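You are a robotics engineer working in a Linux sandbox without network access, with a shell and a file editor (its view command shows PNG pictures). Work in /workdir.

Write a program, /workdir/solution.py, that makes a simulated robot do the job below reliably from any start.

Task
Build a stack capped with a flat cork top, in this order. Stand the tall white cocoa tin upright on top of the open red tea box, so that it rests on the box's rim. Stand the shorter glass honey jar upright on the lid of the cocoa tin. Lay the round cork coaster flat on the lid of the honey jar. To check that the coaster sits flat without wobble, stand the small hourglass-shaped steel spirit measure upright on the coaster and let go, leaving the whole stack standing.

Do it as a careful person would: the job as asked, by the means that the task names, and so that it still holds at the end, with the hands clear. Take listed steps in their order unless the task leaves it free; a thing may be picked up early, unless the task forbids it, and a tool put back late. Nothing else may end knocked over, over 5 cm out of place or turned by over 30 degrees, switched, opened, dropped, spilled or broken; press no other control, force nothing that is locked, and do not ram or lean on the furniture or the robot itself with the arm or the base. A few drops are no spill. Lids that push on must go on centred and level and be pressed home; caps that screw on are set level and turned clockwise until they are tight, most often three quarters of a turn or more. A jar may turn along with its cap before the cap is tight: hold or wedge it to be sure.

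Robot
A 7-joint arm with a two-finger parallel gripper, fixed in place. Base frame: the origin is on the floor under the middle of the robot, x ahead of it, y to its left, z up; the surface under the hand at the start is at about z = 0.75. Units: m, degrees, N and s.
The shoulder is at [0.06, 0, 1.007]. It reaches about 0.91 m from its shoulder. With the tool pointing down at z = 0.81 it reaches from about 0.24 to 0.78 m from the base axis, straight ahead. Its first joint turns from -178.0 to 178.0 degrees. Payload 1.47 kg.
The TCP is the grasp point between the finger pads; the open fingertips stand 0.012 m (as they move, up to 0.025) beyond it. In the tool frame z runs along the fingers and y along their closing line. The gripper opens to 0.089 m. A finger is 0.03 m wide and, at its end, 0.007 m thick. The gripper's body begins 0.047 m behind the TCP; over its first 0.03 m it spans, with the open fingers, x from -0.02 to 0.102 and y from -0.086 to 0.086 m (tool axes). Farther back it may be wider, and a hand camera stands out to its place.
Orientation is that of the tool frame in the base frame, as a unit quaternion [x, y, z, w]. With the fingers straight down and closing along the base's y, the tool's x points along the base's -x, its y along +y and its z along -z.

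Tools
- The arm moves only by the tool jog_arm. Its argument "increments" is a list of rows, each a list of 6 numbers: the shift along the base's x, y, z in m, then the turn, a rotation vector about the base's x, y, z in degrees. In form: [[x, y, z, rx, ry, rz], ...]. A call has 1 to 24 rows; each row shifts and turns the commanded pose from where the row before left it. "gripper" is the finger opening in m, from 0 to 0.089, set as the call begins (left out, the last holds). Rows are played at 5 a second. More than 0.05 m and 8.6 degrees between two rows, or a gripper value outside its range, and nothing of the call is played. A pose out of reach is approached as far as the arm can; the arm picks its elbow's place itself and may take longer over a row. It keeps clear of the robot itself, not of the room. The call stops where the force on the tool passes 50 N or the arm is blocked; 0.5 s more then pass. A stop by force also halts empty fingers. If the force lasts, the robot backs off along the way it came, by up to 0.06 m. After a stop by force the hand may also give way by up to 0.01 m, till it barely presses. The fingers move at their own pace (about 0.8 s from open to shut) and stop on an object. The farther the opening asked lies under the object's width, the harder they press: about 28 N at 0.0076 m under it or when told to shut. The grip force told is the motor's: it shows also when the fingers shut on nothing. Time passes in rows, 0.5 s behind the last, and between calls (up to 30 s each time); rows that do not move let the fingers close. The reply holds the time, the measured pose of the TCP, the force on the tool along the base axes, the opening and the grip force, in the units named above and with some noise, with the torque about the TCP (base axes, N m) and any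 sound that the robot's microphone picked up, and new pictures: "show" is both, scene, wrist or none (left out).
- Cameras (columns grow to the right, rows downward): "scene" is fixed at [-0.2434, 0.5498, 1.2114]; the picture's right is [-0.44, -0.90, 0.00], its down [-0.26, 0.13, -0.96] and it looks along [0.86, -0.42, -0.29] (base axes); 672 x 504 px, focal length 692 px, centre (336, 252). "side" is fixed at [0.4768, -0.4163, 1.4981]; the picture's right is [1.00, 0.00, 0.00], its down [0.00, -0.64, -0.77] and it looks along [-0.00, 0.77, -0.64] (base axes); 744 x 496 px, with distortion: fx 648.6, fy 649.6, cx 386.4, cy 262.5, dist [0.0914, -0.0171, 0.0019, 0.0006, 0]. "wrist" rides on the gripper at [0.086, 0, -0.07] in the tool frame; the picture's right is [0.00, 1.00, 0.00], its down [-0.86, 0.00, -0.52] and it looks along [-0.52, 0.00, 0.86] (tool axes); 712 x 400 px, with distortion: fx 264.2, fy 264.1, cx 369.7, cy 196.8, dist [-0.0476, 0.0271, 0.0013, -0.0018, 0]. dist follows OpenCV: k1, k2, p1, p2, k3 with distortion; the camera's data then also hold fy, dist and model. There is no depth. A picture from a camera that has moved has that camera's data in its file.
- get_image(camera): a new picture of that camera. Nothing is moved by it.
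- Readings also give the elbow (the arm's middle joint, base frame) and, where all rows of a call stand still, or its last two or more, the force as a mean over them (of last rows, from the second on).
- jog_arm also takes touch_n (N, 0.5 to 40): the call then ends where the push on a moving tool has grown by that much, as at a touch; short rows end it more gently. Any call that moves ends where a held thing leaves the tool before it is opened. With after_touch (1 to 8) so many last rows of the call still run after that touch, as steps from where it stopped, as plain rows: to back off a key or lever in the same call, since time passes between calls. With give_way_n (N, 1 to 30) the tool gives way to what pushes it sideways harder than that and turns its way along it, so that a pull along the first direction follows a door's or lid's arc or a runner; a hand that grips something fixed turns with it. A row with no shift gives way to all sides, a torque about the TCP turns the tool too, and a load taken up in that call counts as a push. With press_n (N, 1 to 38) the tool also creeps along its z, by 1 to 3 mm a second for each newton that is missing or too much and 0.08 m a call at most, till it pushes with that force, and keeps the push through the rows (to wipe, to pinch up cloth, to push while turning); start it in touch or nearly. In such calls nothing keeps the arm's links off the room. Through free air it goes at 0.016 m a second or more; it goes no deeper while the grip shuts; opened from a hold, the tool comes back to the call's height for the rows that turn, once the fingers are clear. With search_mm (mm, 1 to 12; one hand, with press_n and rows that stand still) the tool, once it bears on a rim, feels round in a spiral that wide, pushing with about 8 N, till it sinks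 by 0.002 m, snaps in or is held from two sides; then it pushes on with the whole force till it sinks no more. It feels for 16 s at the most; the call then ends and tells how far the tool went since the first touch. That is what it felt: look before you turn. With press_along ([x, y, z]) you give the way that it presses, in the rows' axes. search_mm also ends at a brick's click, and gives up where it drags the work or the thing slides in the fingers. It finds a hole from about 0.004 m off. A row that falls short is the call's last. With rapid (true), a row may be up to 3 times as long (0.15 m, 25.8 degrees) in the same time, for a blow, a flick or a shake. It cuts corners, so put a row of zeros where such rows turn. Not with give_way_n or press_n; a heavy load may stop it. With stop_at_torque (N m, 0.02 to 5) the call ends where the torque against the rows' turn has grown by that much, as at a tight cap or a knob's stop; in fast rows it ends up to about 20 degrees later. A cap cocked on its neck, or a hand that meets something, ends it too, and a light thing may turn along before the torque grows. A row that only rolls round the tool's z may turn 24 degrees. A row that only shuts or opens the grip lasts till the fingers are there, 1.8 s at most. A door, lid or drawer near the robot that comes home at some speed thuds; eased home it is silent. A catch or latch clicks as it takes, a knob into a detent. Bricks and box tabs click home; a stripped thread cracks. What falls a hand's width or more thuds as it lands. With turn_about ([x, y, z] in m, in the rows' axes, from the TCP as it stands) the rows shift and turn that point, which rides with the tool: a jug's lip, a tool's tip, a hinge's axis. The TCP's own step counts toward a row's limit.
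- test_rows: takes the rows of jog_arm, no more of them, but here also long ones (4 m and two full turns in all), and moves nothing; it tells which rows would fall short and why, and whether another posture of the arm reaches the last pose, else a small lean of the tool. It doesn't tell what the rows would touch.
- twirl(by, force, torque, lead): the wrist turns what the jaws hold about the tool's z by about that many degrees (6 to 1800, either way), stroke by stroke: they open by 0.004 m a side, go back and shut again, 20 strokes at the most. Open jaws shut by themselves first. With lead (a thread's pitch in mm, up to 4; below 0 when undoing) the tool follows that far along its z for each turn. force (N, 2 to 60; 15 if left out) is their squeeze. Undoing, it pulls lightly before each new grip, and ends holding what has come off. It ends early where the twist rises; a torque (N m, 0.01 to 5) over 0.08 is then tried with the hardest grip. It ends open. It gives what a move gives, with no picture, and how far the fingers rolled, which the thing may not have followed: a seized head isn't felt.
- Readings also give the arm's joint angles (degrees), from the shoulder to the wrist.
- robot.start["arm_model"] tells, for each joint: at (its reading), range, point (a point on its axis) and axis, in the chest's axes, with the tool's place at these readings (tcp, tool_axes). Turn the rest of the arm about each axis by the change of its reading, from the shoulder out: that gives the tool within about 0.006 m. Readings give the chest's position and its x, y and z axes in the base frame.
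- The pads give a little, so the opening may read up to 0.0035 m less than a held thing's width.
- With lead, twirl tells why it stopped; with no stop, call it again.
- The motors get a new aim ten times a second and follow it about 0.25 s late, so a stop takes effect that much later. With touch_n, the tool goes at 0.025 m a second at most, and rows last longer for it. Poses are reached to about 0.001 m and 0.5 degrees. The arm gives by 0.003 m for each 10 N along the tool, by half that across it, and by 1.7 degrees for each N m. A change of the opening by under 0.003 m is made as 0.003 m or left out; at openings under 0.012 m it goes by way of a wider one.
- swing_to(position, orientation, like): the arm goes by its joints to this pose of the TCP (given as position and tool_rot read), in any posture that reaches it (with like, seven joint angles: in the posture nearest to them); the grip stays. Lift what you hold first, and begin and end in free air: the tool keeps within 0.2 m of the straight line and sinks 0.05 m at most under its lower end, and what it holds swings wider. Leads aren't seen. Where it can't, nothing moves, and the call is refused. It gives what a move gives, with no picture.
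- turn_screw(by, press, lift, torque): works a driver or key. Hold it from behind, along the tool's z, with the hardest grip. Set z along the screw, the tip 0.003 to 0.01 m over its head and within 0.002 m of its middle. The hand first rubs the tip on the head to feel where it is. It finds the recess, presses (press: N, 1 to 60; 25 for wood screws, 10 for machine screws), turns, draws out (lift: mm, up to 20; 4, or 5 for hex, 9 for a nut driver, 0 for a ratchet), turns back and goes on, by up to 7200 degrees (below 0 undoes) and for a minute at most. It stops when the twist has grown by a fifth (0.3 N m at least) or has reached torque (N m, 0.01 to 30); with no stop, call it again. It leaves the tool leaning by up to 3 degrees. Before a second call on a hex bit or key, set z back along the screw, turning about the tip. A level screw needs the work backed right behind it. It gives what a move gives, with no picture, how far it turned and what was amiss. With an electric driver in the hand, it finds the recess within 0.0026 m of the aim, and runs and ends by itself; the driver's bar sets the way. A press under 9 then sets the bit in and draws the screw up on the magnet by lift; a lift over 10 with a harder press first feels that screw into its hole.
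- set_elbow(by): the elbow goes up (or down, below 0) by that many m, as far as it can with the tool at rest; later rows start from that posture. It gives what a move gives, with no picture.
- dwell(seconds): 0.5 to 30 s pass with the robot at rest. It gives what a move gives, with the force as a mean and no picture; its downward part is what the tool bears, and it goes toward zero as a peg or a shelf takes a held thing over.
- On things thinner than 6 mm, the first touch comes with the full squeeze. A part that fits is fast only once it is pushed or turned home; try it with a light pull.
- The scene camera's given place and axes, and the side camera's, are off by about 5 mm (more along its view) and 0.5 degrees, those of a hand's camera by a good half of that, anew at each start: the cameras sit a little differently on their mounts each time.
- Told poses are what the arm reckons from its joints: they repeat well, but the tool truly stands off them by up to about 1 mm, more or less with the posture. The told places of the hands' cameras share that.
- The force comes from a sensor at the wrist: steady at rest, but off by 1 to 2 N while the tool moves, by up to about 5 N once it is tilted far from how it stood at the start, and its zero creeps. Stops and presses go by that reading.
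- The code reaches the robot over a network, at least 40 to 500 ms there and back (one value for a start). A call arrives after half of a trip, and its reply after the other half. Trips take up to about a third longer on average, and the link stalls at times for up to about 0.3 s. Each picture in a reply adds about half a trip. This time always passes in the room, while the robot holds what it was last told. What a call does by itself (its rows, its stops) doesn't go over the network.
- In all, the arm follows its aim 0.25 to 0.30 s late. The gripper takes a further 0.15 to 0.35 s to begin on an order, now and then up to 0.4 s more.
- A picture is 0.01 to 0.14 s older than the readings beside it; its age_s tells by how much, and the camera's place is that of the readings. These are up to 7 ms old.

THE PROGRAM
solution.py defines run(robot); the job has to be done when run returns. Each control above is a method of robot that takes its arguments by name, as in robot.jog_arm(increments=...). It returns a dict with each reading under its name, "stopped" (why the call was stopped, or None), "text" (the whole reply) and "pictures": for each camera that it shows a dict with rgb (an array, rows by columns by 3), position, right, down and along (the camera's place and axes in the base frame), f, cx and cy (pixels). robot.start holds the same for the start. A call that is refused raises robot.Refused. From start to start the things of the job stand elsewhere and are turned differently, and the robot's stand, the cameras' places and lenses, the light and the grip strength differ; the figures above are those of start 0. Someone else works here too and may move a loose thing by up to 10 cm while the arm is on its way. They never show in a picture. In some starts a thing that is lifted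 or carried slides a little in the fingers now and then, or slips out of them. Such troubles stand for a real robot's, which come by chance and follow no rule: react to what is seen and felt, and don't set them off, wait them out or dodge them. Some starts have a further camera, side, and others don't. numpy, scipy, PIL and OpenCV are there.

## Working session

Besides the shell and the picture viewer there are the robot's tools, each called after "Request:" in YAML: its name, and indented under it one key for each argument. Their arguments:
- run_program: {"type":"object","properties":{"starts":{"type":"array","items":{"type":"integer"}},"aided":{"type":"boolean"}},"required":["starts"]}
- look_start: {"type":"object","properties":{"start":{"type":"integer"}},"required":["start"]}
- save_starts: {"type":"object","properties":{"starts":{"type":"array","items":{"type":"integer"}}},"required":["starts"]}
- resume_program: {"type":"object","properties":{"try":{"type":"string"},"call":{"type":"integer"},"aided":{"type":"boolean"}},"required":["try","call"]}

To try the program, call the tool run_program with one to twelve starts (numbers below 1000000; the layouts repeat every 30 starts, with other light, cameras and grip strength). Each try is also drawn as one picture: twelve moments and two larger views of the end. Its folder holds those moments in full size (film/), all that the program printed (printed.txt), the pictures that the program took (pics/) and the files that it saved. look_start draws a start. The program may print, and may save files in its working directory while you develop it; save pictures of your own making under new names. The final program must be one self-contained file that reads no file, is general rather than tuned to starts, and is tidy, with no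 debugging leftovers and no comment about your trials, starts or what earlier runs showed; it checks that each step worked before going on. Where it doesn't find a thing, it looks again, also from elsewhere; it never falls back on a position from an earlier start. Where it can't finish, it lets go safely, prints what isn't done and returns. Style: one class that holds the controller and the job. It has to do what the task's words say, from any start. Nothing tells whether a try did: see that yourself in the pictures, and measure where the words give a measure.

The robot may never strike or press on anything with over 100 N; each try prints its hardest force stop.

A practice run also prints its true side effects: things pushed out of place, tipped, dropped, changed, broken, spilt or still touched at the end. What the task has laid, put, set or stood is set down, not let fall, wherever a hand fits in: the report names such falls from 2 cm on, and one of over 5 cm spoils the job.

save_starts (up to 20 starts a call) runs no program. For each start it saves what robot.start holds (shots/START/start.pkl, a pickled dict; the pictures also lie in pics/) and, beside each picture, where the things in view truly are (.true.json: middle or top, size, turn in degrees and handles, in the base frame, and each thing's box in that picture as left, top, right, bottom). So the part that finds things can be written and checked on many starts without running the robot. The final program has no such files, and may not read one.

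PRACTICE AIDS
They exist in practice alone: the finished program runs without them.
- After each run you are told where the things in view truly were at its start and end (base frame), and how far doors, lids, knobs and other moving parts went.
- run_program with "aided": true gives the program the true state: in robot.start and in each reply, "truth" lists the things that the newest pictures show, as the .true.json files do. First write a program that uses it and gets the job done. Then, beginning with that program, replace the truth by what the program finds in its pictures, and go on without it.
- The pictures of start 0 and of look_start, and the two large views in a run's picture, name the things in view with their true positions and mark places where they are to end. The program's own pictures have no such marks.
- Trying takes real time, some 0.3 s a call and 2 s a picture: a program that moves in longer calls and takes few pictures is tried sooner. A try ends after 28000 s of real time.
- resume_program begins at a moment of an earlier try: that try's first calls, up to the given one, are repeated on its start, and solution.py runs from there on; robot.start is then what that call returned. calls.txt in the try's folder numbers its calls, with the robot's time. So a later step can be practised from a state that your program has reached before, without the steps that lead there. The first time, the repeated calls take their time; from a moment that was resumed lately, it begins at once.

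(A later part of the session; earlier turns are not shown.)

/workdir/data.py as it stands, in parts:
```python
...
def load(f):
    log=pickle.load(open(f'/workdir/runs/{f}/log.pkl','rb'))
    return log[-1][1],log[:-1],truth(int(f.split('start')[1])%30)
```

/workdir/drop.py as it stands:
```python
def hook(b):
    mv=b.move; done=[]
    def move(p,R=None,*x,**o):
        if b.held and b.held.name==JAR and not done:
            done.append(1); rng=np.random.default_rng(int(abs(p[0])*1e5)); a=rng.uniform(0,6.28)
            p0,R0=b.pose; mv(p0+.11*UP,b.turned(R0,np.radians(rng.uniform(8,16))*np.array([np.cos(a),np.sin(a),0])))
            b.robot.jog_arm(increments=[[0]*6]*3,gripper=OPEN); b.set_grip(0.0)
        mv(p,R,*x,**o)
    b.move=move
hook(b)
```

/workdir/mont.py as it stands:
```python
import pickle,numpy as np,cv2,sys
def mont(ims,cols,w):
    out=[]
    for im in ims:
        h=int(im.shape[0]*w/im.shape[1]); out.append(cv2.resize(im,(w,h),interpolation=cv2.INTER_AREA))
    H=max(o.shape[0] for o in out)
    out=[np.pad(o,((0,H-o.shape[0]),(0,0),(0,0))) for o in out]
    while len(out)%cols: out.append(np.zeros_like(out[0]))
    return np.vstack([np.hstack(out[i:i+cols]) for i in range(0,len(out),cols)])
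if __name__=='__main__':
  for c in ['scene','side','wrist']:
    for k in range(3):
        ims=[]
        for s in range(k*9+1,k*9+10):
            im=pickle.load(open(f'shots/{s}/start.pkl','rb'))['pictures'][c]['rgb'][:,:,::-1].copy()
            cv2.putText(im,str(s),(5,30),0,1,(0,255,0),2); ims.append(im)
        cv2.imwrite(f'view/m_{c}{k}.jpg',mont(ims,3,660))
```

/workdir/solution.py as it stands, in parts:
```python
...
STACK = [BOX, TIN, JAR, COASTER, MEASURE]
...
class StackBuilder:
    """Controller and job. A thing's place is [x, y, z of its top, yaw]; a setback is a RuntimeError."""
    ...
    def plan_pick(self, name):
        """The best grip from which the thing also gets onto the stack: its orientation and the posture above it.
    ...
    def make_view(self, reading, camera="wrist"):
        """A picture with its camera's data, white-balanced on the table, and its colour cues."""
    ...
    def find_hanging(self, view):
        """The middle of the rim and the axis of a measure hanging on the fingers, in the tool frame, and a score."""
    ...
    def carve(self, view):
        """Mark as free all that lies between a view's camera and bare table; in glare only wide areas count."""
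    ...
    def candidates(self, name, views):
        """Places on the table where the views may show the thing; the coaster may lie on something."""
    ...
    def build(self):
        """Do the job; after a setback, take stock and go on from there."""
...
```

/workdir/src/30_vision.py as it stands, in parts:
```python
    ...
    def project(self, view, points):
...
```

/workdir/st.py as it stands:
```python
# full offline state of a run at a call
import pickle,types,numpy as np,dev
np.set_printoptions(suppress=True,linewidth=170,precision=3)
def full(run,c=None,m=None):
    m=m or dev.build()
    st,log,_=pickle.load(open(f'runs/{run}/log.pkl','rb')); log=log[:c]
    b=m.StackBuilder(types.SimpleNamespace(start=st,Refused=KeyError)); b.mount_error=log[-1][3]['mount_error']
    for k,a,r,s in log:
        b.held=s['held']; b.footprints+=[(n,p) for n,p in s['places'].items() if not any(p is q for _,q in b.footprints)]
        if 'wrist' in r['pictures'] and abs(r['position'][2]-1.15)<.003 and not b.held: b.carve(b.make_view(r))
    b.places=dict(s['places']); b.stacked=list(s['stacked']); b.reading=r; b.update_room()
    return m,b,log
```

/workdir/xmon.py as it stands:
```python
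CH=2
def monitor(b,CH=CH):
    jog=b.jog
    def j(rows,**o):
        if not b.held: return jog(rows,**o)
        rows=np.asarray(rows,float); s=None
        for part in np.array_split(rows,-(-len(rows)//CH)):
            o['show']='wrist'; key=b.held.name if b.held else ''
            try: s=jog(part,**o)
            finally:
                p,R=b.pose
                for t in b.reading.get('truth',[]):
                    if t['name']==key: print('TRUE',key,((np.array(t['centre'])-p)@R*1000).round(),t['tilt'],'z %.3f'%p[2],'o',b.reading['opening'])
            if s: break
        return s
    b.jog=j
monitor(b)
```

Request:
run_program:
  starts: [62,63,64,65,66,67,68,69,70,71,72,73]

```text
start 62: the program ran to its end; ended at 258 s after 114 calls; force stops 0; side effects: none; picture: runs/034_start62/film.png
truly, at the start (base frame, m): cocoa tin middle [0.475, 0.174, 0.813], turned 144.0 degrees; tea box middle [0.342, 0.204, 0.789], turned 30.0 degrees; honey jar middle [0.528, 0.279, 0.798], turned 96.0 degrees; lid middle [0.475, 0.174, 0.87], turned 144.0 degrees; coaster middle [0.481, 0.438, 0.815], turned -45.0 degrees; lid middle [0.528, 0.279, 0.842], turned 96.0 degrees; spirit measure middle [0.155, 0.482, 0.794], turned 14.0 degrees; paper straw middle [0.136, 0.745, 0.858], turned -39.0 degrees; paper straw middle [0.081, 0.76, 0.858], turned -170.0 degrees; paper straw middle [0.142, 0.756, 0.858], turned -5.0 degrees
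truly, at the end (base frame, m): cocoa tin middle [0.342, 0.206, 0.891], turned 84.0 degrees; tea box middle [0.342, 0.204, 0.789], turned 30.0 degrees; honey jar middle [0.343, 0.207, 1.005], turned 96.0 degrees; lid middle [0.342, 0.206, 0.948], turned 84.0 degrees; coaster middle [0.343, 0.204, 1.059], turned -45.0 degrees; lid middle [0.343, 0.207, 1.049], turned 96.0 degrees; spirit measure middle [0.342, 0.208, 1.106], turned -59.0 degrees; dial middle [0.481, 0.438, 0.798], turned to 0.0 degrees (shut 0.0, open 355.0)
truly, parts that move: dial turns from 0 (shut) to 355 (open) degrees: 0 at the start, 0 to 0 on the way, 0 at the end; syrup pump slides from 0 (shut) to 13 (open) mm: -0 at the start, -0 to -0 on the way, -0 at the end

start 63: the program ran to its end; ended at 243 s after 116 calls; force stops 0; side effects: none; picture: runs/034_start63/film.png
truly, at the start (base frame, m): cocoa tin middle [0.641, -0.069, 0.813], turned 83.0 degrees; tea box middle [0.327, 0.228, 0.789], turned 156.0 degrees; honey jar middle [0.549, 0.207, 0.798], turned -21.0 degrees; lid middle [0.641, -0.069, 0.87], turned 83.0 degrees; coaster middle [0.481, 0.439, 0.815], turned -45.0 degrees; lid middle [0.549, 0.207, 0.842], turned -21.0 degrees; spirit measure middle [0.319, 0.424, 0.794], turned -31.0 degrees
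truly, at the end (base frame, m): cocoa tin middle [0.327, 0.227, 0.891], turned 82.0 degrees; tea box middle [0.327, 0.228, 0.789], turned 156.0 degrees; honey jar middle [0.327, 0.227, 1.005], turned -21.0 degrees; lid middle [0.327, 0.227, 0.948], turned 82.0 degrees; coaster middle [0.328, 0.226, 1.059], turned -45.0 degrees; lid middle [0.327, 0.227, 1.049], turned -21.0 degrees; spirit measure middle [0.322, 0.231, 1.106], turned -81.0 degrees
truly, parts that move: dial turns from 0 (shut) to 355 (open) degrees: 0 at the start, 0 to 0 on the way, 0 at the end; syrup pump slides from 0 (shut) to 13 (open) mm: -0 at the start, -0 to -0 on the way, -0 at the end

start 64: the program ran to its end; ended at 381 s after 155 calls; force stops 0; side effects: none; picture: runs/034_start64/film.png
truly, at the start (base frame, m): cocoa tin middle [0.583, -0.105, 0.813], turned -29.0 degrees; tea box middle [0.399, 0.231, 0.789], turned -110.0 degrees; honey jar middle [0.574, 0.193, 0.798], turned 150.0 degrees; lid middle [0.583, -0.105, 0.87], turned -29.0 degrees; coaster middle [0.481, 0.439, 0.815], turned -45.0 degrees; lid middle [0.574, 0.193, 0.842], turned 150.0 degrees; spirit measure middle [0.131, 0.508, 0.794], turned -134.0 degrees; dial middle [0.481, 0.439, 0.798], turned to 0.0 degrees (shut 0.0, open 355.0)
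truly, at the end (base frame, m): cocoa tin middle [0.399, 0.232, 0.891], turned -22.0 degrees; tea box middle [0.399, 0.231, 0.789], turned -110.0 degrees; honey jar middle [0.4, 0.233, 1.005], turned 150.0 degrees; lid middle [0.399, 0.232, 0.948], turned -22.0 degrees; coaster middle [0.404, 0.23, 1.059], turned -45.0 degrees; lid middle [0.4, 0.233, 1.049], turned 150.0 degrees; spirit measure middle [0.403, 0.233, 1.106], turned -132.0 degrees
truly, parts that move: dial turns from 0 (shut) to 355 (open) degrees: 0 at the start, 0 to 0 on the way, -0 at the end; window handle turns from 0 (shut) to 90 (open) degrees: 0 at the start, 0 to 0 on the way, 0 at the end; syrup pump slides from 0 (shut) to 13 (open) mm: -0 at the start, -0 to -0 on the way, -0 at the end
Setback: the cocoa tin slipped out of the fingers.

start 65: the program ran to its end; ended at 278 s after 122 calls; force stops 0; side effects: none; picture: runs/034_start65/film.png
truly, at the start (base frame, m): cocoa tin middle [0.389, -0.219, 0.813], turned 174.0 degrees; tea box middle [0.349, 0.109, 0.789], turned 13.0 degrees; honey jar middle [0.763, 0.014, 0.798], turned 64.0 degrees; lid middle [0.389, -0.219, 0.87], turned 174.0 degrees; coaster middle [0.6, 0.27, 0.815], turned -90.0 degrees; lid middle [0.763, 0.014, 0.842], turned 64.0 degrees; spirit measure middle [0.338, 0.228, 0.794], turned -12.0 degrees; bar spoon middle [0.525, -0.21, 0.754], turned 88.0 degrees; blue ice cream ball middle [0.613, -0.12, 0.779], turned -10.0 degrees; green ice cream ball middle [0.631, -0.088, 0.779], turned -50.0 degrees
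truly, at the end (base frame, m): cocoa tin middle [0.35, 0.111, 0.891], turned 174.0 degrees; tea box middle [0.349, 0.109, 0.789], turned 13.0 degrees; honey jar middle [0.349, 0.111, 1.005], turned 61.0 degrees; lid middle [0.35, 0.111, 0.948], turned 174.0 degrees; coaster middle [0.35, 0.108, 1.059], turned -131.0 degrees; lid middle [0.349, 0.111, 1.049], turned 61.0 degrees; spirit measure middle [0.355, 0.113, 1.106], turned -19.0 degrees
truly, parts that move: window handle turns from 0 (shut) to 90 (open) degrees: 0 at the start, 0 to 0 on the way, 0 at the end; dial turns from 0 (shut) to 355 (open) degrees: 0 at the start, 0 to 0 on the way, 0 at the end
BARRED

start 66: the program ran to its end; ended at 263 s after 115 calls; force stops 0; side effects: none; picture: runs/034_start66/film.png
truly, at the start (base frame, m): cocoa tin middle [0.807, -0.067, 0.813], turned -123.0 degrees; tea box middle [0.487, 0.195, 0.789], turned 158.0 degrees; honey jar middle [0.727, 0.06, 0.798], turned -54.0 degrees; lid middle [0.807, -0.067, 0.87], turned -123.0 degrees; coaster middle [0.551, 0.439, 0.815], turned -45.0 degrees; lid middle [0.727, 0.06, 0.842], turned -54.0 degrees; spirit measure middle [0.45, 0.552, 0.794], turned 26.0 degrees
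truly, at the end (base frame, m): cocoa tin middle [0.488, 0.195, 0.891], turned -123.0 degrees; tea box middle [0.487, 0.195, 0.789], turned 158.0 degrees; honey jar middle [0.489, 0.195, 1.005], turned -54.0 degrees; lid middle [0.488, 0.195, 0.948], turned -123.0 degrees; coaster middle [0.49, 0.195, 1.059], turned -105.0 degrees; lid middle [0.489, 0.195, 1.049], turned -54.0 degrees; spirit measure middle [0.491, 0.195, 1.106], turned 29.0 degrees
truly, parts that move: dial turns from 0 (shut) to 355 (open) degrees: 0 at the start, 0 to 0 on the way, 0 at the end; kitchen scale tare button slides from 0 (shut) to 2 (open) mm: -0 at the start, -0 to -0 on the way, -0 at the end; cold key of the frother slides from 0 (shut) to 2 (open) mm: -0 at the start, -0 to -0 on the way, -0 at the end; syrup pump slides from 0 (shut) to 13 (open) mm: -0 at the start, -0 to -0 on the way, -0 at the end

start 67: the program ran to its end; ended at 251 s after 121 calls; force stops 0; side effects: none; picture: runs/034_start67/film.png
truly, at the start (base frame, m): cocoa tin middle [0.479, 0.074, 0.813], turned -114.0 degrees; tea box middle [0.463, 0.267, 0.789], turned -124.0 degrees; honey jar middle [0.701, 0.359, 0.798], turned 110.0 degrees; lid middle [0.479, 0.074, 0.87], turned -114.0 degrees; coaster middle [0.481, 0.438, 0.815], turned -45.0 degrees; lid middle [0.701, 0.359, 0.842], turned 110.0 degrees; spirit measure middle [0.113, 0.468, 0.794], turned -107.0 degrees; dial middle [0.481, 0.438, 0.798], turned to 0.0 degrees (shut 0.0, open 355.0); kitchen timer middle [0.481, 0.438, 0.767], turned -45.0 degrees; mug middle [0.265, 0.612, 0.797], turned 155.0 degrees
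truly, at the end (base frame, m): cocoa tin middle [0.464, 0.267, 0.891], turned -114.0 degrees; tea box middle [0.463, 0.267, 0.789], turned -124.0 degrees; honey jar middle [0.467, 0.267, 1.005], turned 110.0 degrees; lid middle [0.464, 0.267, 0.948], turned -114.0 degrees; coaster middle [0.465, 0.266, 1.059], turned -85.0 degrees; lid middle [0.467, 0.267, 1.049], turned 110.0 degrees; spirit measure middle [0.465, 0.265, 1.106], turned -176.0 degrees
truly, parts that move: dial turns from 0 (shut) to 355 (open) degrees: 0 at the start, 0 to 0 on the way, 0 at the end; syrup pump slides from 0 (shut) to 13 (open) mm: -0 at the start, -0 to -0 on the way, -0 at the end; window handle turns from 0 (shut) to 90 (open) degrees: 0 at the start, 0 to 0 on the way, 0 at the end; kitchen scale tare button slides from 0 (shut) to 2 (open) mm: -0 at the start, -0 to -0 on the way, -0 at the end

start 68: the program ran to its end; ended at 274 s after 124 calls; force stops 0; side effects: none; picture: runs/034_start68/film.png
truly, at the start (base frame, m): cocoa tin middle [0.588, 0.173, 0.813], turned 71.0 degrees; tea box middle [0.336, 0.286, 0.789], turned 0.0 degrees; honey jar middle [0.678, 0.359, 0.798], turned 118.0 degrees; lid middle [0.588, 0.173, 0.87], turned 71.0 degrees; coaster middle [0.516, 0.474, 0.815], turned -45.0 degrees; lid middle [0.678, 0.359, 0.842], turned 118.0 degrees; spirit measure middle [0.469, 0.55, 0.794], turned 142.0 degrees; dial middle [0.516, 0.474, 0.798], turned to 0.0 degrees (shut 0.0, open 355.0); kitchen timer middle [0.516, 0.474, 0.767], turned -45.0 degrees
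truly, at the end (base frame, m): cocoa tin middle [0.335, 0.288, 0.891], turned 71.0 degrees; tea box middle [0.336, 0.286, 0.789], turned 0.0 degrees; honey jar middle [0.335, 0.288, 1.005], turned 120.0 degrees; lid middle [0.335, 0.288, 0.948], turned 71.0 degrees; coaster middle [0.337, 0.288, 1.059], turned -45.0 degrees; lid middle [0.335, 0.288, 1.049], turned 120.0 degrees; spirit measure middle [0.334, 0.293, 1.106], turned 91.0 degrees
truly, parts that move: dial turns from 0 (shut) to 355 (open) degrees: 0 at the start, 0 to 0 on the way, 0 at the end; syrup pump slides from 0 (shut) to 13 (open) mm: -0 at the start, -0 to -0 on the way, -0 at the end
Setback: the arm was stopped (stopped in row 9: the force on the tool changed by as much a

start 69: the program ran to its end; ended at 287 s after 115 calls; force stops 0; side effects: none; picture: runs/034_start69/film.png
truly, at the start (base frame, m): cocoa tin middle [0.52, 0.177, 0.813], turned -165.0 degrees; tea box middle [0.315, 0.344, 0.789], turned -12.0 degrees; honey jar middle [0.713, 0.464, 0.798], turned 176.0 degrees; lid middle [0.52, 0.177, 0.87], turned -165.0 degrees; coaster middle [0.481, 0.509, 0.815], turned -45.0 degrees; lid middle [0.713, 0.464, 0.842], turned 176.0 degrees; spirit measure middle [0.195, 0.591, 0.794], turned 102.0 degrees
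truly, at the end (base frame, m): cocoa tin middle [0.316, 0.345, 0.891], turned -164.0 degrees; tea box middle [0.315, 0.344, 0.789], turned -12.0 degrees; honey jar middle [0.316, 0.346, 1.005], turned 176.0 degrees; lid middle [0.316, 0.345, 0.948], turned -164.0 degrees; coaster middle [0.315, 0.346, 1.059], turned -45.0 degrees; lid middle [0.316, 0.346, 1.049], turned 176.0 degrees; spirit measure middle [0.314, 0.347, 1.106], turned 18.0 degrees; dial middle [0.481, 0.509, 0.798], turned to 0.0 degrees (shut 0.0, open 355.0)
truly, parts that move: dial turns from 0 (shut) to 355 (open) degrees: 0 at the start, 0 to 0 on the way, 0 at the end

start 70: the program ran to its end; ended at 984 s after 533 calls; force stops 0; side effects: cocoa tipped; picture: runs/034_start70/film.png
truly, at the start (base frame, m): cocoa tin middle [0.595, 0.013, 0.813], turned -73.0 degrees; tea box middle [0.498, 0.226, 0.789], turned -98.0 degrees; honey jar middle [0.661, 0.424, 0.798], turned -164.0 degrees; lid middle [0.595, 0.013, 0.87], turned -73.0 degrees; coaster middle [0.516, 0.474, 0.815], turned -45.0 degrees; lid middle [0.661, 0.424, 0.842], turned -164.0 degrees; spirit measure middle [0.316, 0.435, 0.794], turned 154.0 degrees; dial middle [0.516, 0.474, 0.798], turned to 0.0 degrees (shut 0.0, open 355.0); kitchen timer middle [0.516, 0.474, 0.767], turned -45.0 degrees; mug middle [0.301, 0.647, 0.797], turned 155.0 degrees; opened yoghurt bottle middle [0.47, 0.682, 0.799], turned 125.0 degrees
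truly, at the end (base frame, m): cocoa tin middle [0.558, -0.026, 0.788], turned -5.0 degrees; tea box middle [0.498, 0.226, 0.789], turned -98.0 degrees; honey jar middle [0.661, 0.424, 0.798], turned -164.0 degrees; lid middle [0.551, -0.083, 0.788], turned -5.0 degrees; coaster middle [0.516, 0.474, 0.815], turned -45.0 degrees; lid middle [0.661, 0.424, 0.842], turned -164.0 degrees; spirit measure middle [0.316, 0.435, 0.794], turned 154.0 degrees; mug middle [0.301, 0.647, 0.797], turned 155.0 degrees; tall glass middle [0.24, 0.735, 0.825], turned -45.0 degrees; paper straw middle [0.171, 0.78, 0.858], turned -39.0 degrees; paper straw middle [0.177, 0.792, 0.858], turned -5.0 degrees; paper straw middle [0.178, 0.801, 0.858], turned 8.0 degrees; paper straw middle [0.176, 0.81, 0.858], turned 19.0 degrees; lid middle [0.272, 0.909, 0.981], turned -33.0 degrees; paper straw middle [0.171, 0.818, 0.858], turned 31.0 degrees; opened yoghurt bottle middle [0.47, 0.682, 0.799], turned 125.0 degrees
truly, parts that move: dial turns from 0 (shut) to 355 (open) degrees: 0 at the start, 0 to 0 on the way, 0 at the end; window handle turns from 0 (shut) to 90 (open) degrees: 0 at the start, 0 to 0 on the way, 0 at the end; syrup pump slides from 0 (shut) to 13 (open) mm: -0 at the start, -0 to -0 on the way, -0 at the end
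Setback: the cocoa tin slipped out of the fingers. Setback: the cocoa tin cannot be found. Setback: the cocoa tin cannot be found. Setback: the cocoa tin cannot be found. Setback: the cocoa tin cannot be found. Setback: the cocoa tin cannot be found. Setback: the cocoa tin cannot be found. Setback: the cocoa tin cannot be found. Setback: the cocoa tin cannot be found. Setback: the cocoa tin cannot be found. Not done: stacking the cocoa tin, the honey jar, the coaster, the spirit measure.

start 71: the program ran to its end; ended at 278 s after 113 calls; force stops 0; side effects: none; picture: runs/034_start71/film.png
truly, at the start (base frame, m): cocoa tin middle [0.571, 0.082, 0.813], turned 108.0 degrees; tea box middle [0.49, 0.319, 0.789], turned 118.0 degrees; honey jar middle [0.684, 0.36, 0.798], turned -116.0 degrees; lid middle [0.571, 0.082, 0.87], turned 108.0 degrees; coaster middle [0.551, 0.439, 0.815], turned -45.0 degrees; lid middle [0.684, 0.36, 0.842], turned -116.0 degrees; spirit measure middle [0.322, 0.373, 0.794], turned -18.0 degrees; mug middle [0.336, 0.612, 0.797], turned 155.0 degrees; dial middle [0.551, 0.439, 0.798], turned to 0.0 degrees (shut 0.0, open 355.0); kitchen timer middle [0.551, 0.439, 0.767], turned -45.0 degrees; tall glass middle [0.275, 0.7, 0.825], turned -45.0 degrees; opened yoghurt bottle middle [0.505, 0.647, 0.799], turned 125.0 degrees; paper straw middle [0.206, 0.745, 0.858], turned -39.0 degrees
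truly, at the end (base frame, m): cocoa tin middle [0.489, 0.319, 0.891], turned 108.0 degrees; tea box middle [0.49, 0.319, 0.789], turned 118.0 degrees; honey jar middle [0.49, 0.319, 1.005], turned -116.0 degrees; lid middle [0.489, 0.319, 0.948], turned 108.0 degrees; coaster middle [0.494, 0.317, 1.059], turned -45.0 degrees; lid middle [0.49, 0.319, 1.049], turned -116.0 degrees; spirit measure middle [0.497, 0.317, 1.106], turned -14.0 degrees
truly, parts that move: dial turns from 0 (shut) to 355 (open) degrees: 0 at the start, 0 to 0 on the way, 0 at the end; syrup pump slides from 0 (shut) to 13 (open) mm: -0 at the start, -0 to -0 on the way, -0 at the end; kitchen scale tare button slides from 0 (shut) to 2 (open) mm: -0 at the start, -0 to -0 on the way, -0 at the end

start 72: the program ran to its end; ended at 316 s after 155 calls; force stops 0; side effects: none; picture: runs/034_start72/film.png
truly, at the start (base frame, m): cocoa tin middle [0.616, 0.111, 0.813], turned -116.0 degrees; tea box middle [0.407, 0.266, 0.789], turned 96.0 degrees; honey jar middle [0.727, 0.447, 0.798], turned -25.0 degrees; lid middle [0.616, 0.111, 0.87], turned -116.0 degrees; coaster middle [0.481, 0.509, 0.815], turned -45.0 degrees; lid middle [0.727, 0.447, 0.842], turned -25.0 degrees; spirit measure middle [0.15, 0.461, 0.794], turned -115.0 degrees
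truly, at the end (base frame, m): cocoa tin middle [0.405, 0.266, 0.891], turned -116.0 degrees; tea box middle [0.407, 0.266, 0.789], turned 96.0 degrees; honey jar middle [0.406, 0.269, 1.005], turned -18.0 degrees; lid middle [0.405, 0.266, 0.948], turned -116.0 degrees; coaster middle [0.404, 0.271, 1.059], turned -45.0 degrees; lid middle [0.406, 0.269, 1.049], turned -18.0 degrees; spirit measure middle [0.408, 0.269, 1.106], turned -153.0 degrees
truly, parts that move: dial turns from 0 (shut) to 355 (open) degrees: 0 at the start, 0 to 0 on the way, 0 at the end
Setback: the honey jar slipped out of the fingers.

start 73: the program did not end by itself; ended at 29 s after 19 calls; force stops 0; side effects: none; picture: runs/034_start73/film.png
truly, at the start (base frame, m): cocoa tin middle [0.372, 0.143, 0.813], turned -28.0 degrees; tea box middle [0.281, 0.224, 0.789], turned -125.0 degrees; honey jar middle [0.587, 0.364, 0.798], turned 46.0 degrees; lid middle [0.372, 0.143, 0.87], turned -28.0 degrees; coaster middle [0.445, 0.474, 0.815], turned -45.0 degrees; lid middle [0.587, 0.364, 0.842], turned 46.0 degrees; spirit measure middle [0.119, 0.507, 0.794], turned 98.0 degrees
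truly, at the end (base frame, m): cocoa tin middle [0.372, 0.143, 0.813], turned -28.0 degrees; tea box middle [0.281, 0.224, 0.789], turned -125.0 degrees; honey jar middle [0.587, 0.364, 0.798], turned 46.0 degrees; lid middle [0.372, 0.143, 0.87], turned -28.0 degrees; coaster middle [0.445, 0.474, 0.815], turned -45.0 degrees; lid middle [0.587, 0.364, 0.842], turned 46.0 degrees; spirit measure middle [0.119, 0.507, 0.794], turned 98.0 degrees; dial middle [0.445, 0.474, 0.798], turned to 0.0 degrees (shut 0.0, open 355.0); kitchen timer middle [0.445, 0.474, 0.767], turned -45.0 degrees; foil lid of the white yoghurt bottle middle [0.649, 0.664, 0.846]; foil lid of the dark blue yoghurt bottle middle [0.712, 0.644, 0.846]; round glass middle [0.715, 0.561, 0.796], turned -45.0 degrees; lump of yoghurt slush middle [0.717, 0.561, 0.794], turned -46.0 degrees; green ice cream ball middle [0.721, 0.243, 0.779], turned -5.0 degrees; green ice cream ball middle [0.747, 0.269, 0.779], turned -45.0 degrees
truly, parts that move: dial turns from 0 (shut) to 355 (open) degrees: 0 at the start, 0 to 0 on the way, 0 at the end; syrup pump slides from 0 (shut) to 13 (open) mm: -0 at the start, -0 to -0 on the way, -0 at the end
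```

```bash
cd /workdir && cat runs/034_start73/printed.txt | tail -20 | cut -c1-300; ls runs/034_start73; tail -4 runs/034_start73/dbg.txt | cut -c1-200; tail -3 runs/034_start73/calls.txt; for s in 64 70 72 68; do echo == $s; grep -m1 -B5 -A2 Setback runs/034_start$s/dbg.txt | cut -c1-230; done
```

```text
calls.txt
dbg.txt
film
film.png
pics
printed.txt
solution.py
17 25.6 s jog_arm
18 27.6 s swing_to
19 28.6 s jog_arm
== 64
  #33 jog_a 2 {'touch_n': 4} t 69.7 [0.5847, -0.1055, 0.9326] [  2  15 -15 105   4  61   1] F [0.7, -0.1, 0.3] T [0.01, 0.11, 0.0] o 0.089  
  #34 jog_a 24 {'touch_n': 4} t 75.6 [0.5851, -0.1049, 0.8583] [  2  20 -14 110   6  50   0] F [0.3, -0.2, 0.2] T [0.02, 0.05, 0.0] o 0.089  
  #35 jog_a 4 {'gripper': 0.0} t 77.9 [0.5852, -0.1051, 0.8589] [  2  20 -14 110   6  50   0] F [-0.3, -0.3, 2.6] T [0.06, 0.07, -0.01] o 0.0845  
  #36 jog_a 9 {} t 80.4 [0.5852, -0.1045, 0.9602] [  2  13 -15 102   4  65   2] F [0.9, 0.1, 0.5] T [0.0, 0.13, 0.0] o 0.0131 stopped in row 7: the held thing left the tool; the commanded pose is now the measured one 
  #37 dwell 0 {} t 82.4 [0.5853, -0.1046, 0.9602] [  2  13 -15 102   4  65   1] F [0.4, 0.0, 0.2] T [0.0, 0.06, 0.0] o 0.0  
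Setback: the cocoa tin slipped out of the fingers.
  #38 jog_a 4 {'gripper': 0.089} t 85.6 [0.5853, -0.1046, 0.9602] [  2  13 -15 102   4  65   1] F [0.5, 0.0, 0.2] T [0.0, 0.07, 0.0] o 0.089  
TRAVEL 0 0.0 0.1 [ 34. -28.   1. 140.  -2.  48.   6.]
== 70
  #32 jog_a 24 {'touch_n': 4} t 60.8 [0.5975, 0.0124, 0.8573] [  6  20  -6 110   3  50  -1] F [0.6, -0.6, 0.2] T [0.1, 0.1, 0.01] o 0.0888  
  #33 jog_a 4 {'gripper': 0.0} t 63.1 [0.5976, 0.0125, 0.8578] [  6  20  -6 110   3  50  -1] F [0.5, -0.4, 0.2] T [0.05, 0.09, 0.02] o 0.0848  
  #34 jog_a 9 {} t 66.2 [0.5973, 0.0121, 0.9762] [  6  13  -6 100   2  68   0] F [0.6, -0.3, -2.4] T [0.05, 0.09, 0.01] o 0.0848  
  #35 jog_a 12 {} t 69.0 [0.541, 0.138, 0.9749] [ 15   6   1 109   0  65  16] F [0.3, -0.6, 0.2] T [0.09, 0.06, 0.0] o 0.0272 stopped in row 7: the held thing left the tool; the commanded pose is now the measured one ['heard: thud
  #36 dwell 0 {} t 71.0 [0.5415, 0.1382, 0.9752] [ 15   6   1 109   0  65  16] F [0.7, -0.6, 0.1] T [0.08, 0.12, 0.0] o 0.0  
Setback: the cocoa tin slipped out of the fingers.
  #37 jog_a 4 {'gripper': 0.089} t 73.8 [0.5415, 0.1381, 0.9752] [ 15   6   1 109   0  65  16] F [0.7, -0.4, 0.0] T [0.06, 0.11, 0.0] o 0.0888  
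TRAVEL 0 0.0 0.108 [ 24. -10.   3. 125.   2.  46.  -4.]
== 72
  #49 jog_a 2 {'touch_n': 4} t 103.7 [0.6897, 0.4262, 0.8771] [ 25  44  11  84 -25  19  22] F [-0.3, 0.2, 0.1] T [-0.03, -0.01, -0.04] o 0.0889  
  #50 jog_a 24 {'touch_n': 4} t 109.2 [0.7274, 0.4465, 0.817] [ 27  59  10  67 -24  21  20] F [-0.2, 0.0, 0.1] T [-0.02, -0.01, -0.02] o 0.0889  
  #51 jog_a 4 {'gripper': 0.0} t 111.2 [0.727, 0.4472, 0.8168] [ 27  59  10  67 -24  21  20] F [0.0, 0.2, 0.0] T [0.01, 0.02, -0.06] o 0.069  
  #52 jog_a 16 {} t 113.7 [0.7273, 0.4467, 0.9495] [ 26  49  14  63 -20  35  15] F [0.1, 0.4, 0.2] T [-0.06, 0.02, -0.04] o 0.0386 stopped in row 9: the held thing left the tool; the commanded pose is now the measured one 
  #53 dwell 0 {} t 115.2 [0.7271, 0.4469, 0.9493] [ 26  49  14  63 -20  35  15] F [-0.3, 0.1, 0.1] T [-0.02, -0.02, -0.03] o 0.0  
Setback: the honey jar slipped out of the fingers.
  #54 jog_a 4 {'gripper': 0.089} t 117.7 [0.7271, 0.4469, 0.9493] [ 26  49  14  63 -20  35  15] F [-0.3, 0.1, 0.3] T [-0.03, -0.01, -0.03] o 0.0889  
TRAVEL 0 0.0 0.075 [ 26. -23.  10. 114.   2.  68.   6.]
== 68
SPOT spirit measure [ 0.3 -1.5  0.  -0. ] 64 1.0 
NOTE spirit measure [ 0.4692  0.5492  0.838  -0.    ] t 202.4
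 spirit measure 0.0015107224292415552
  #94 jog_a 9 {'touch_n': 4} t 206.0 [0.4703, 0.4791, 0.8302] [ -10   72   50   94 -120  -24   40] F [0.6, 1.5, -0.1] T [0.06, -0.07, 0.2] o 0.0887 stopped in row 9: the force on the tool changed by as much as was asked; the comma
  #95 jog_a 3 {} t 207.4 [0.4669, 0.4818, 0.8767] [  -8   64   48   95 -118  -27   45] F [0.7, 1.1, -1.1] T [0.03, -0.02, 0.17] o 0.0887  
Setback: the arm was stopped (stopped in row 9: the force on the tool changed by as much as was asked; the commanded pose now lies on the row's line, as far along as the tool got).
  #96 jog_a 4 {'gripper': 0.089} t 209.0 [0.4673, 0.4817, 0.8764] [  -8   64   48   95 -118  -27   45] F [0.8, 1.2, -1.0] T [0.02, -0.01, 0.19] o 0.0887  
TRAVEL 0 0.09 0.032 [ 21. -19.  25.  89.  -6.  94.  45.]
```

View /workdir/runs/034_start70/film.png

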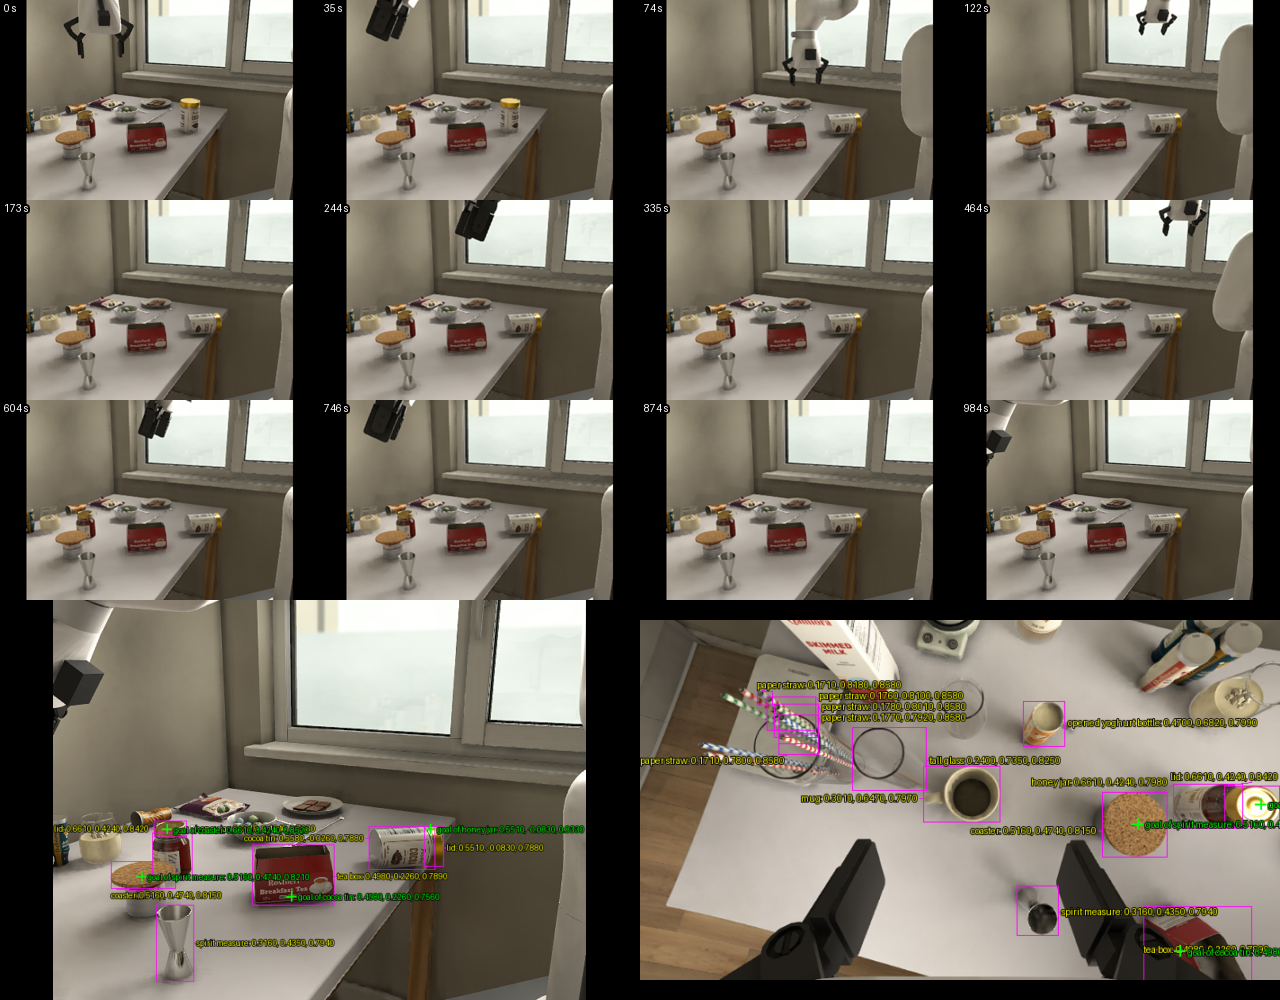

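```bash
cd /workdir && stat -c '%y %n' runs/034_start*/film.png runs/034_start73/* runs/034_start73/pics/* | cut -c12-19,36- | tail -32; free -m; df -h /workdir | tail -1
```

```text
00:00:00 runs/034_start73/film.png
00:00:00 runs/034_start73/calls.txt
01:34:38 runs/034_start73/dbg.txt
01:37:19 runs/034_start73/film
00:00:00 runs/034_start73/film.png
01:35:15 runs/034_start73/pics
01:34:37 runs/034_start73/printed.txt
01:34:37 runs/034_start73/solution.py
00:00:00 runs/034_start73/pics/000_scene.json
00:00:00 runs/034_start73/pics/000_scene.png
00:00:00 runs/034_start73/pics/000_side.json
00:00:00 runs/034_start73/pics/000_side.png
00:00:00 runs/034_start73/pics/000_wrist.json
00:00:00 runs/034_start73/pics/000_wrist.png
00:00:00 runs/034_start73/pics/003_wrist.json
00:00:00 runs/034_start73/pics/003_wrist.png
00:00:00 runs/034_start73/pics/006_wrist.json
00:00:00 runs/034_start73/pics/006_wrist.png
00:00:00 runs/034_start73/pics/008_wrist.json
00:00:00 runs/034_start73/pics/008_wrist.png
00:00:00 runs/034_start73/pics/011_wrist.json
00:00:00 runs/034_start73/pics/011_wrist.png
00:00:00 runs/034_start73/pics/013_wrist.json
00:00:00 runs/034_start73/pics/013_wrist.png
00:00:00 runs/034_start73/pics/016_wrist.json
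00:00:00 runs/034_start73/pics/016_wrist.png
00:00:00 runs/034_start73/pics/018_wrist.json
00:00:00 runs/034_start73/pics/018_wrist.png
00:00:00 runs/034_start73/pics/021_wrist.json
00:00:00 runs/034_start73/pics/021_wrist.png
00:00:00 runs/034_start73/pics/023_wrist.json
00:00:00 runs/034_start73/pics/023_wrist.png
               total        used        free      shared  buff/cache   available
Mem:            3984         367        3044          13         803        3617
Swap:              0           0           0
/dev/vda        252G  7.9G   74G  10% /
```

Request:
run_program:
  starts: [73]

```text
start 73: the program ran to its end; ended at 249 s after 110 calls; force stops 0; side effects: none; picture: runs/035_start73/film.png
truly, at the start (base frame, m): cocoa tin middle [0.372, 0.143, 0.813], turned -28.0 degrees; tea box middle [0.281, 0.224, 0.789], turned -125.0 degrees; honey jar middle [0.587, 0.364, 0.798], turned 46.0 degrees; lid middle [0.372, 0.143, 0.87], turned -28.0 degrees; coaster middle [0.445, 0.474, 0.815], turned -45.0 degrees; lid middle [0.587, 0.364, 0.842], turned 46.0 degrees; spirit measure middle [0.119, 0.507, 0.794], turned 98.0 degrees
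truly, at the end (base frame, m): cocoa tin middle [0.284, 0.226, 0.891], turned -27.0 degrees; tea box middle [0.281, 0.224, 0.789], turned -125.0 degrees; honey jar middle [0.284, 0.226, 1.005], turned 46.0 degrees; lid middle [0.284, 0.226, 0.948], turned -27.0 degrees; coaster middle [0.283, 0.227, 1.059], turned -45.0 degrees; lid middle [0.284, 0.226, 1.049], turned 46.0 degrees; spirit measure middle [0.284, 0.228, 1.106], turned 81.0 degrees
truly, parts that move: dial turns from 0 (shut) to 355 (open) degrees: 0 at the start, 0 to 0 on the way, 0 at the end
```

```bash
cd /workdir && (dmesg 2>/dev/null | grep -i "oom\|killed" | tail -5); stat -c '%y %n' runs/034_start*/solution.py runs/034_start*/log.pkl | cut -c12-19,36- | sort; cat > t30.py <<'EOF'
import resource,types,pickle,numpy as np,dev,io,contextlib,tracemalloc
rss=lambda:resource.getrusage(0).ru_maxrss//1024
m=dev.build(); print('import',rss())
st,log,_=pickle.load(open('runs/035_start73/log.pkl','rb')); print('log',rss())
b=m.StackBuilder(types.SimpleNamespace(start=st,Refused=KeyError)); print('init',rss())
tracemalloc.start()
def T(n,f):
    import time; tracemalloc.reset_peak(); a=tracemalloc.get_traced_memory()[0]; t=time.time()
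    with contextlib.redirect_stdout(io.StringIO()): r=f()
    c,p=tracemalloc.get_traced_memory(); print(n,'peak +%d MB kept +%d MB'%((p-a)/1e6,(c-a)/1e6),'rss',rss(),'%.1fs'%(time.time()-t)); return r
V=T('views',lambda:[b.make_view(r) for k,a,r,s in log[:26] if 'wrist' in r['pictures']]); print(len(V))
T('carve',lambda:[b.carve(v) for v in V]); T('room',b.update_room)
for n in m.STACK+[m.FALLEN]: T(n,lambda:b.candidates(n,V))
b.places=dict(log[30][3]['places']); b.reading=log[25][2]
for n in m.STACK[1:]: T('plan '+n,lambda:b.plan_pick(n))
T('hang',lambda:b.find_hanging(V[0]))
EOF
python3 t30.py
```

```text
01:34:04 runs/034_start64/solution.py
01:34:05 runs/034_start66/solution.py
01:34:05 runs/034_start70/solution.py
01:34:06 runs/034_start62/solution.py
01:34:17 runs/034_start65/solution.py
01:34:20 runs/034_start63/solution.py
01:34:20 runs/034_start67/solution.py
01:34:20 runs/034_start68/solution.py
01:34:34 runs/034_start69/solution.py
01:34:35 runs/034_start72/solution.py
01:34:36 runs/034_start71/solution.py
01:34:37 runs/034_start73/solution.py
01:42:05 runs/034_start66/log.pkl
01:42:09 runs/034_start62/log.pkl
01:42:21 runs/034_start63/log.pkl
01:42:21 runs/034_start67/log.pkl
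01:42:25 runs/034_start65/log.pkl
01:42:31 runs/034_start71/log.pkl
01:42:53 runs/034_start68/log.pkl
01:43:06 runs/034_start69/log.pkl
01:43:28 runs/034_start72/log.pkl
01:44:25 runs/034_start64/log.pkl
01:55:47 runs/034_start70/log.pkl
import 90
log 120
init 162
views peak +162 MB kept +143 MB rss 325 0.7s
12
carve peak +135 MB kept +0 MB rss 463 1.6s
room peak +60 MB kept +9 MB rss 463 0.1s
tea box peak +67 MB kept +0 MB rss 463 0.8s
cocoa tin peak +67 MB kept +0 MB rss 463 0.4s
honey jar peak +67 MB kept +0 MB rss 463 0.4s
coaster peak +73 MB kept +0 MB rss 463 5.0s
spirit measure peak +67 MB kept +0 MB rss 463 0.5s
fallen honey jar peak +15 MB kept +0 MB rss 463 1.3s
plan cocoa tin peak +60 MB kept +0 MB rss 463 1.8s
plan honey jar peak +60 MB kept +0 MB rss 463 2.1sTraceback (most recent call last):
  File "/workdir/t30.py", line 15, in <module>
    for n in m.STACK[1:]: T('plan '+n,lambda:b.plan_pick(n))
                          ~^^^^^^^^^^^^^^^^^^^^^^^^^^^^^^^^^
  File "/workdir/t30.py", line 9, in T
    with contextlib.redirect_stdout(io.StringIO()): r=f()
                                                      ~^^
  File "/workdir/t30.py", line 15, in <lambda>
    for n in m.STACK[1:]: T('plan '+n,lambda:b.plan_pick(n))
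                                             ~~~~~~~~~~~^^^
  File "sol", line 349, in plan_pick
RuntimeError: no grip brings the coaster onto the stack
```

```bash
cd /workdir && cat > t31.py <<'EOF'
import sys,pickle,cv2,numpy as np,dev,types
from mont import mont
m=dev.build(); st,log,_=pickle.load(open('runs/034_start70/log.pkl','rb'))
log=log[:140]; pickle.dump((st,log,_),open('runs/034_start70/log.pkl','wb'))
b=m.StackBuilder(types.SimpleNamespace(start=st,Refused=KeyError)); b.mount_error=log[-1][3]['mount_error']; ims=[]
for n,(k,a,r,s) in enumerate(log):
    if n<37 or 'wrist' not in r['pictures']: continue
    v=b.make_view(r); u=b.project(v,np.array([[.558,-.03,.79]]))[0].astype(int)
    if 40<u[0]<670 and 20<u[1]<300:
        im=np.pad(r['pictures']['wrist']['rgb'][...,::-1],((80,80),(100,100),(0,0)))[u[1]:u[1]+160,u[0]:u[0]+200].copy()
        cv2.putText(im,str(n+1),(2,12),0,.45,(0,0,255),1); ims.append(im)
cv2.imwrite('view/a.jpg',mont(ims[:12],4,380))
EOF
python3 t31.py; cat fv.py
```

```text
from st import *
import cv2
from mont import mont
def tile(m,b,r,P,Z=280,cues=True):
    v=b.make_view(r); top,ax=b.frame(m.FALLEN,P); mid=top-.0495*ax[:,2]; c=b.project(v,mid); d=(mid-v.origin)@v.axes[:,2]
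    s_=Z/(.15*264/d); M=np.array([[s_,0,Z/2-s_*c[0]],[0,s_,Z/2-s_*c[1]]]); W=lambda x:cv2.warpAffine(x,M,(Z,Z),flags=cv2.INTER_LINEAR)
    im=W(r['pictures']['wrist']['rgb'][...,::-1]); cu=W((np.dstack([v.cues['honey'],v.cues['gold'],v.cues['gold']])*255*v.usable[...,None]).astype(np.uint8))
    an=np.linspace(0,6.28,40)[:,None]
    for s,rad in((0,.029),(.016,.029),(.037,.035),(.099,.035)):
        for p in b.project(v,top-s*ax[:,2]+rad*(np.cos(an)*ax[:,0]+np.sin(an)*ax[:,1])): cv2.circle(im,tuple(np.round(M@np.r_[p,1]).astype(int).tolist()),1,(0,255,0),-1)
    return [im,cu] if cues else [im]
```

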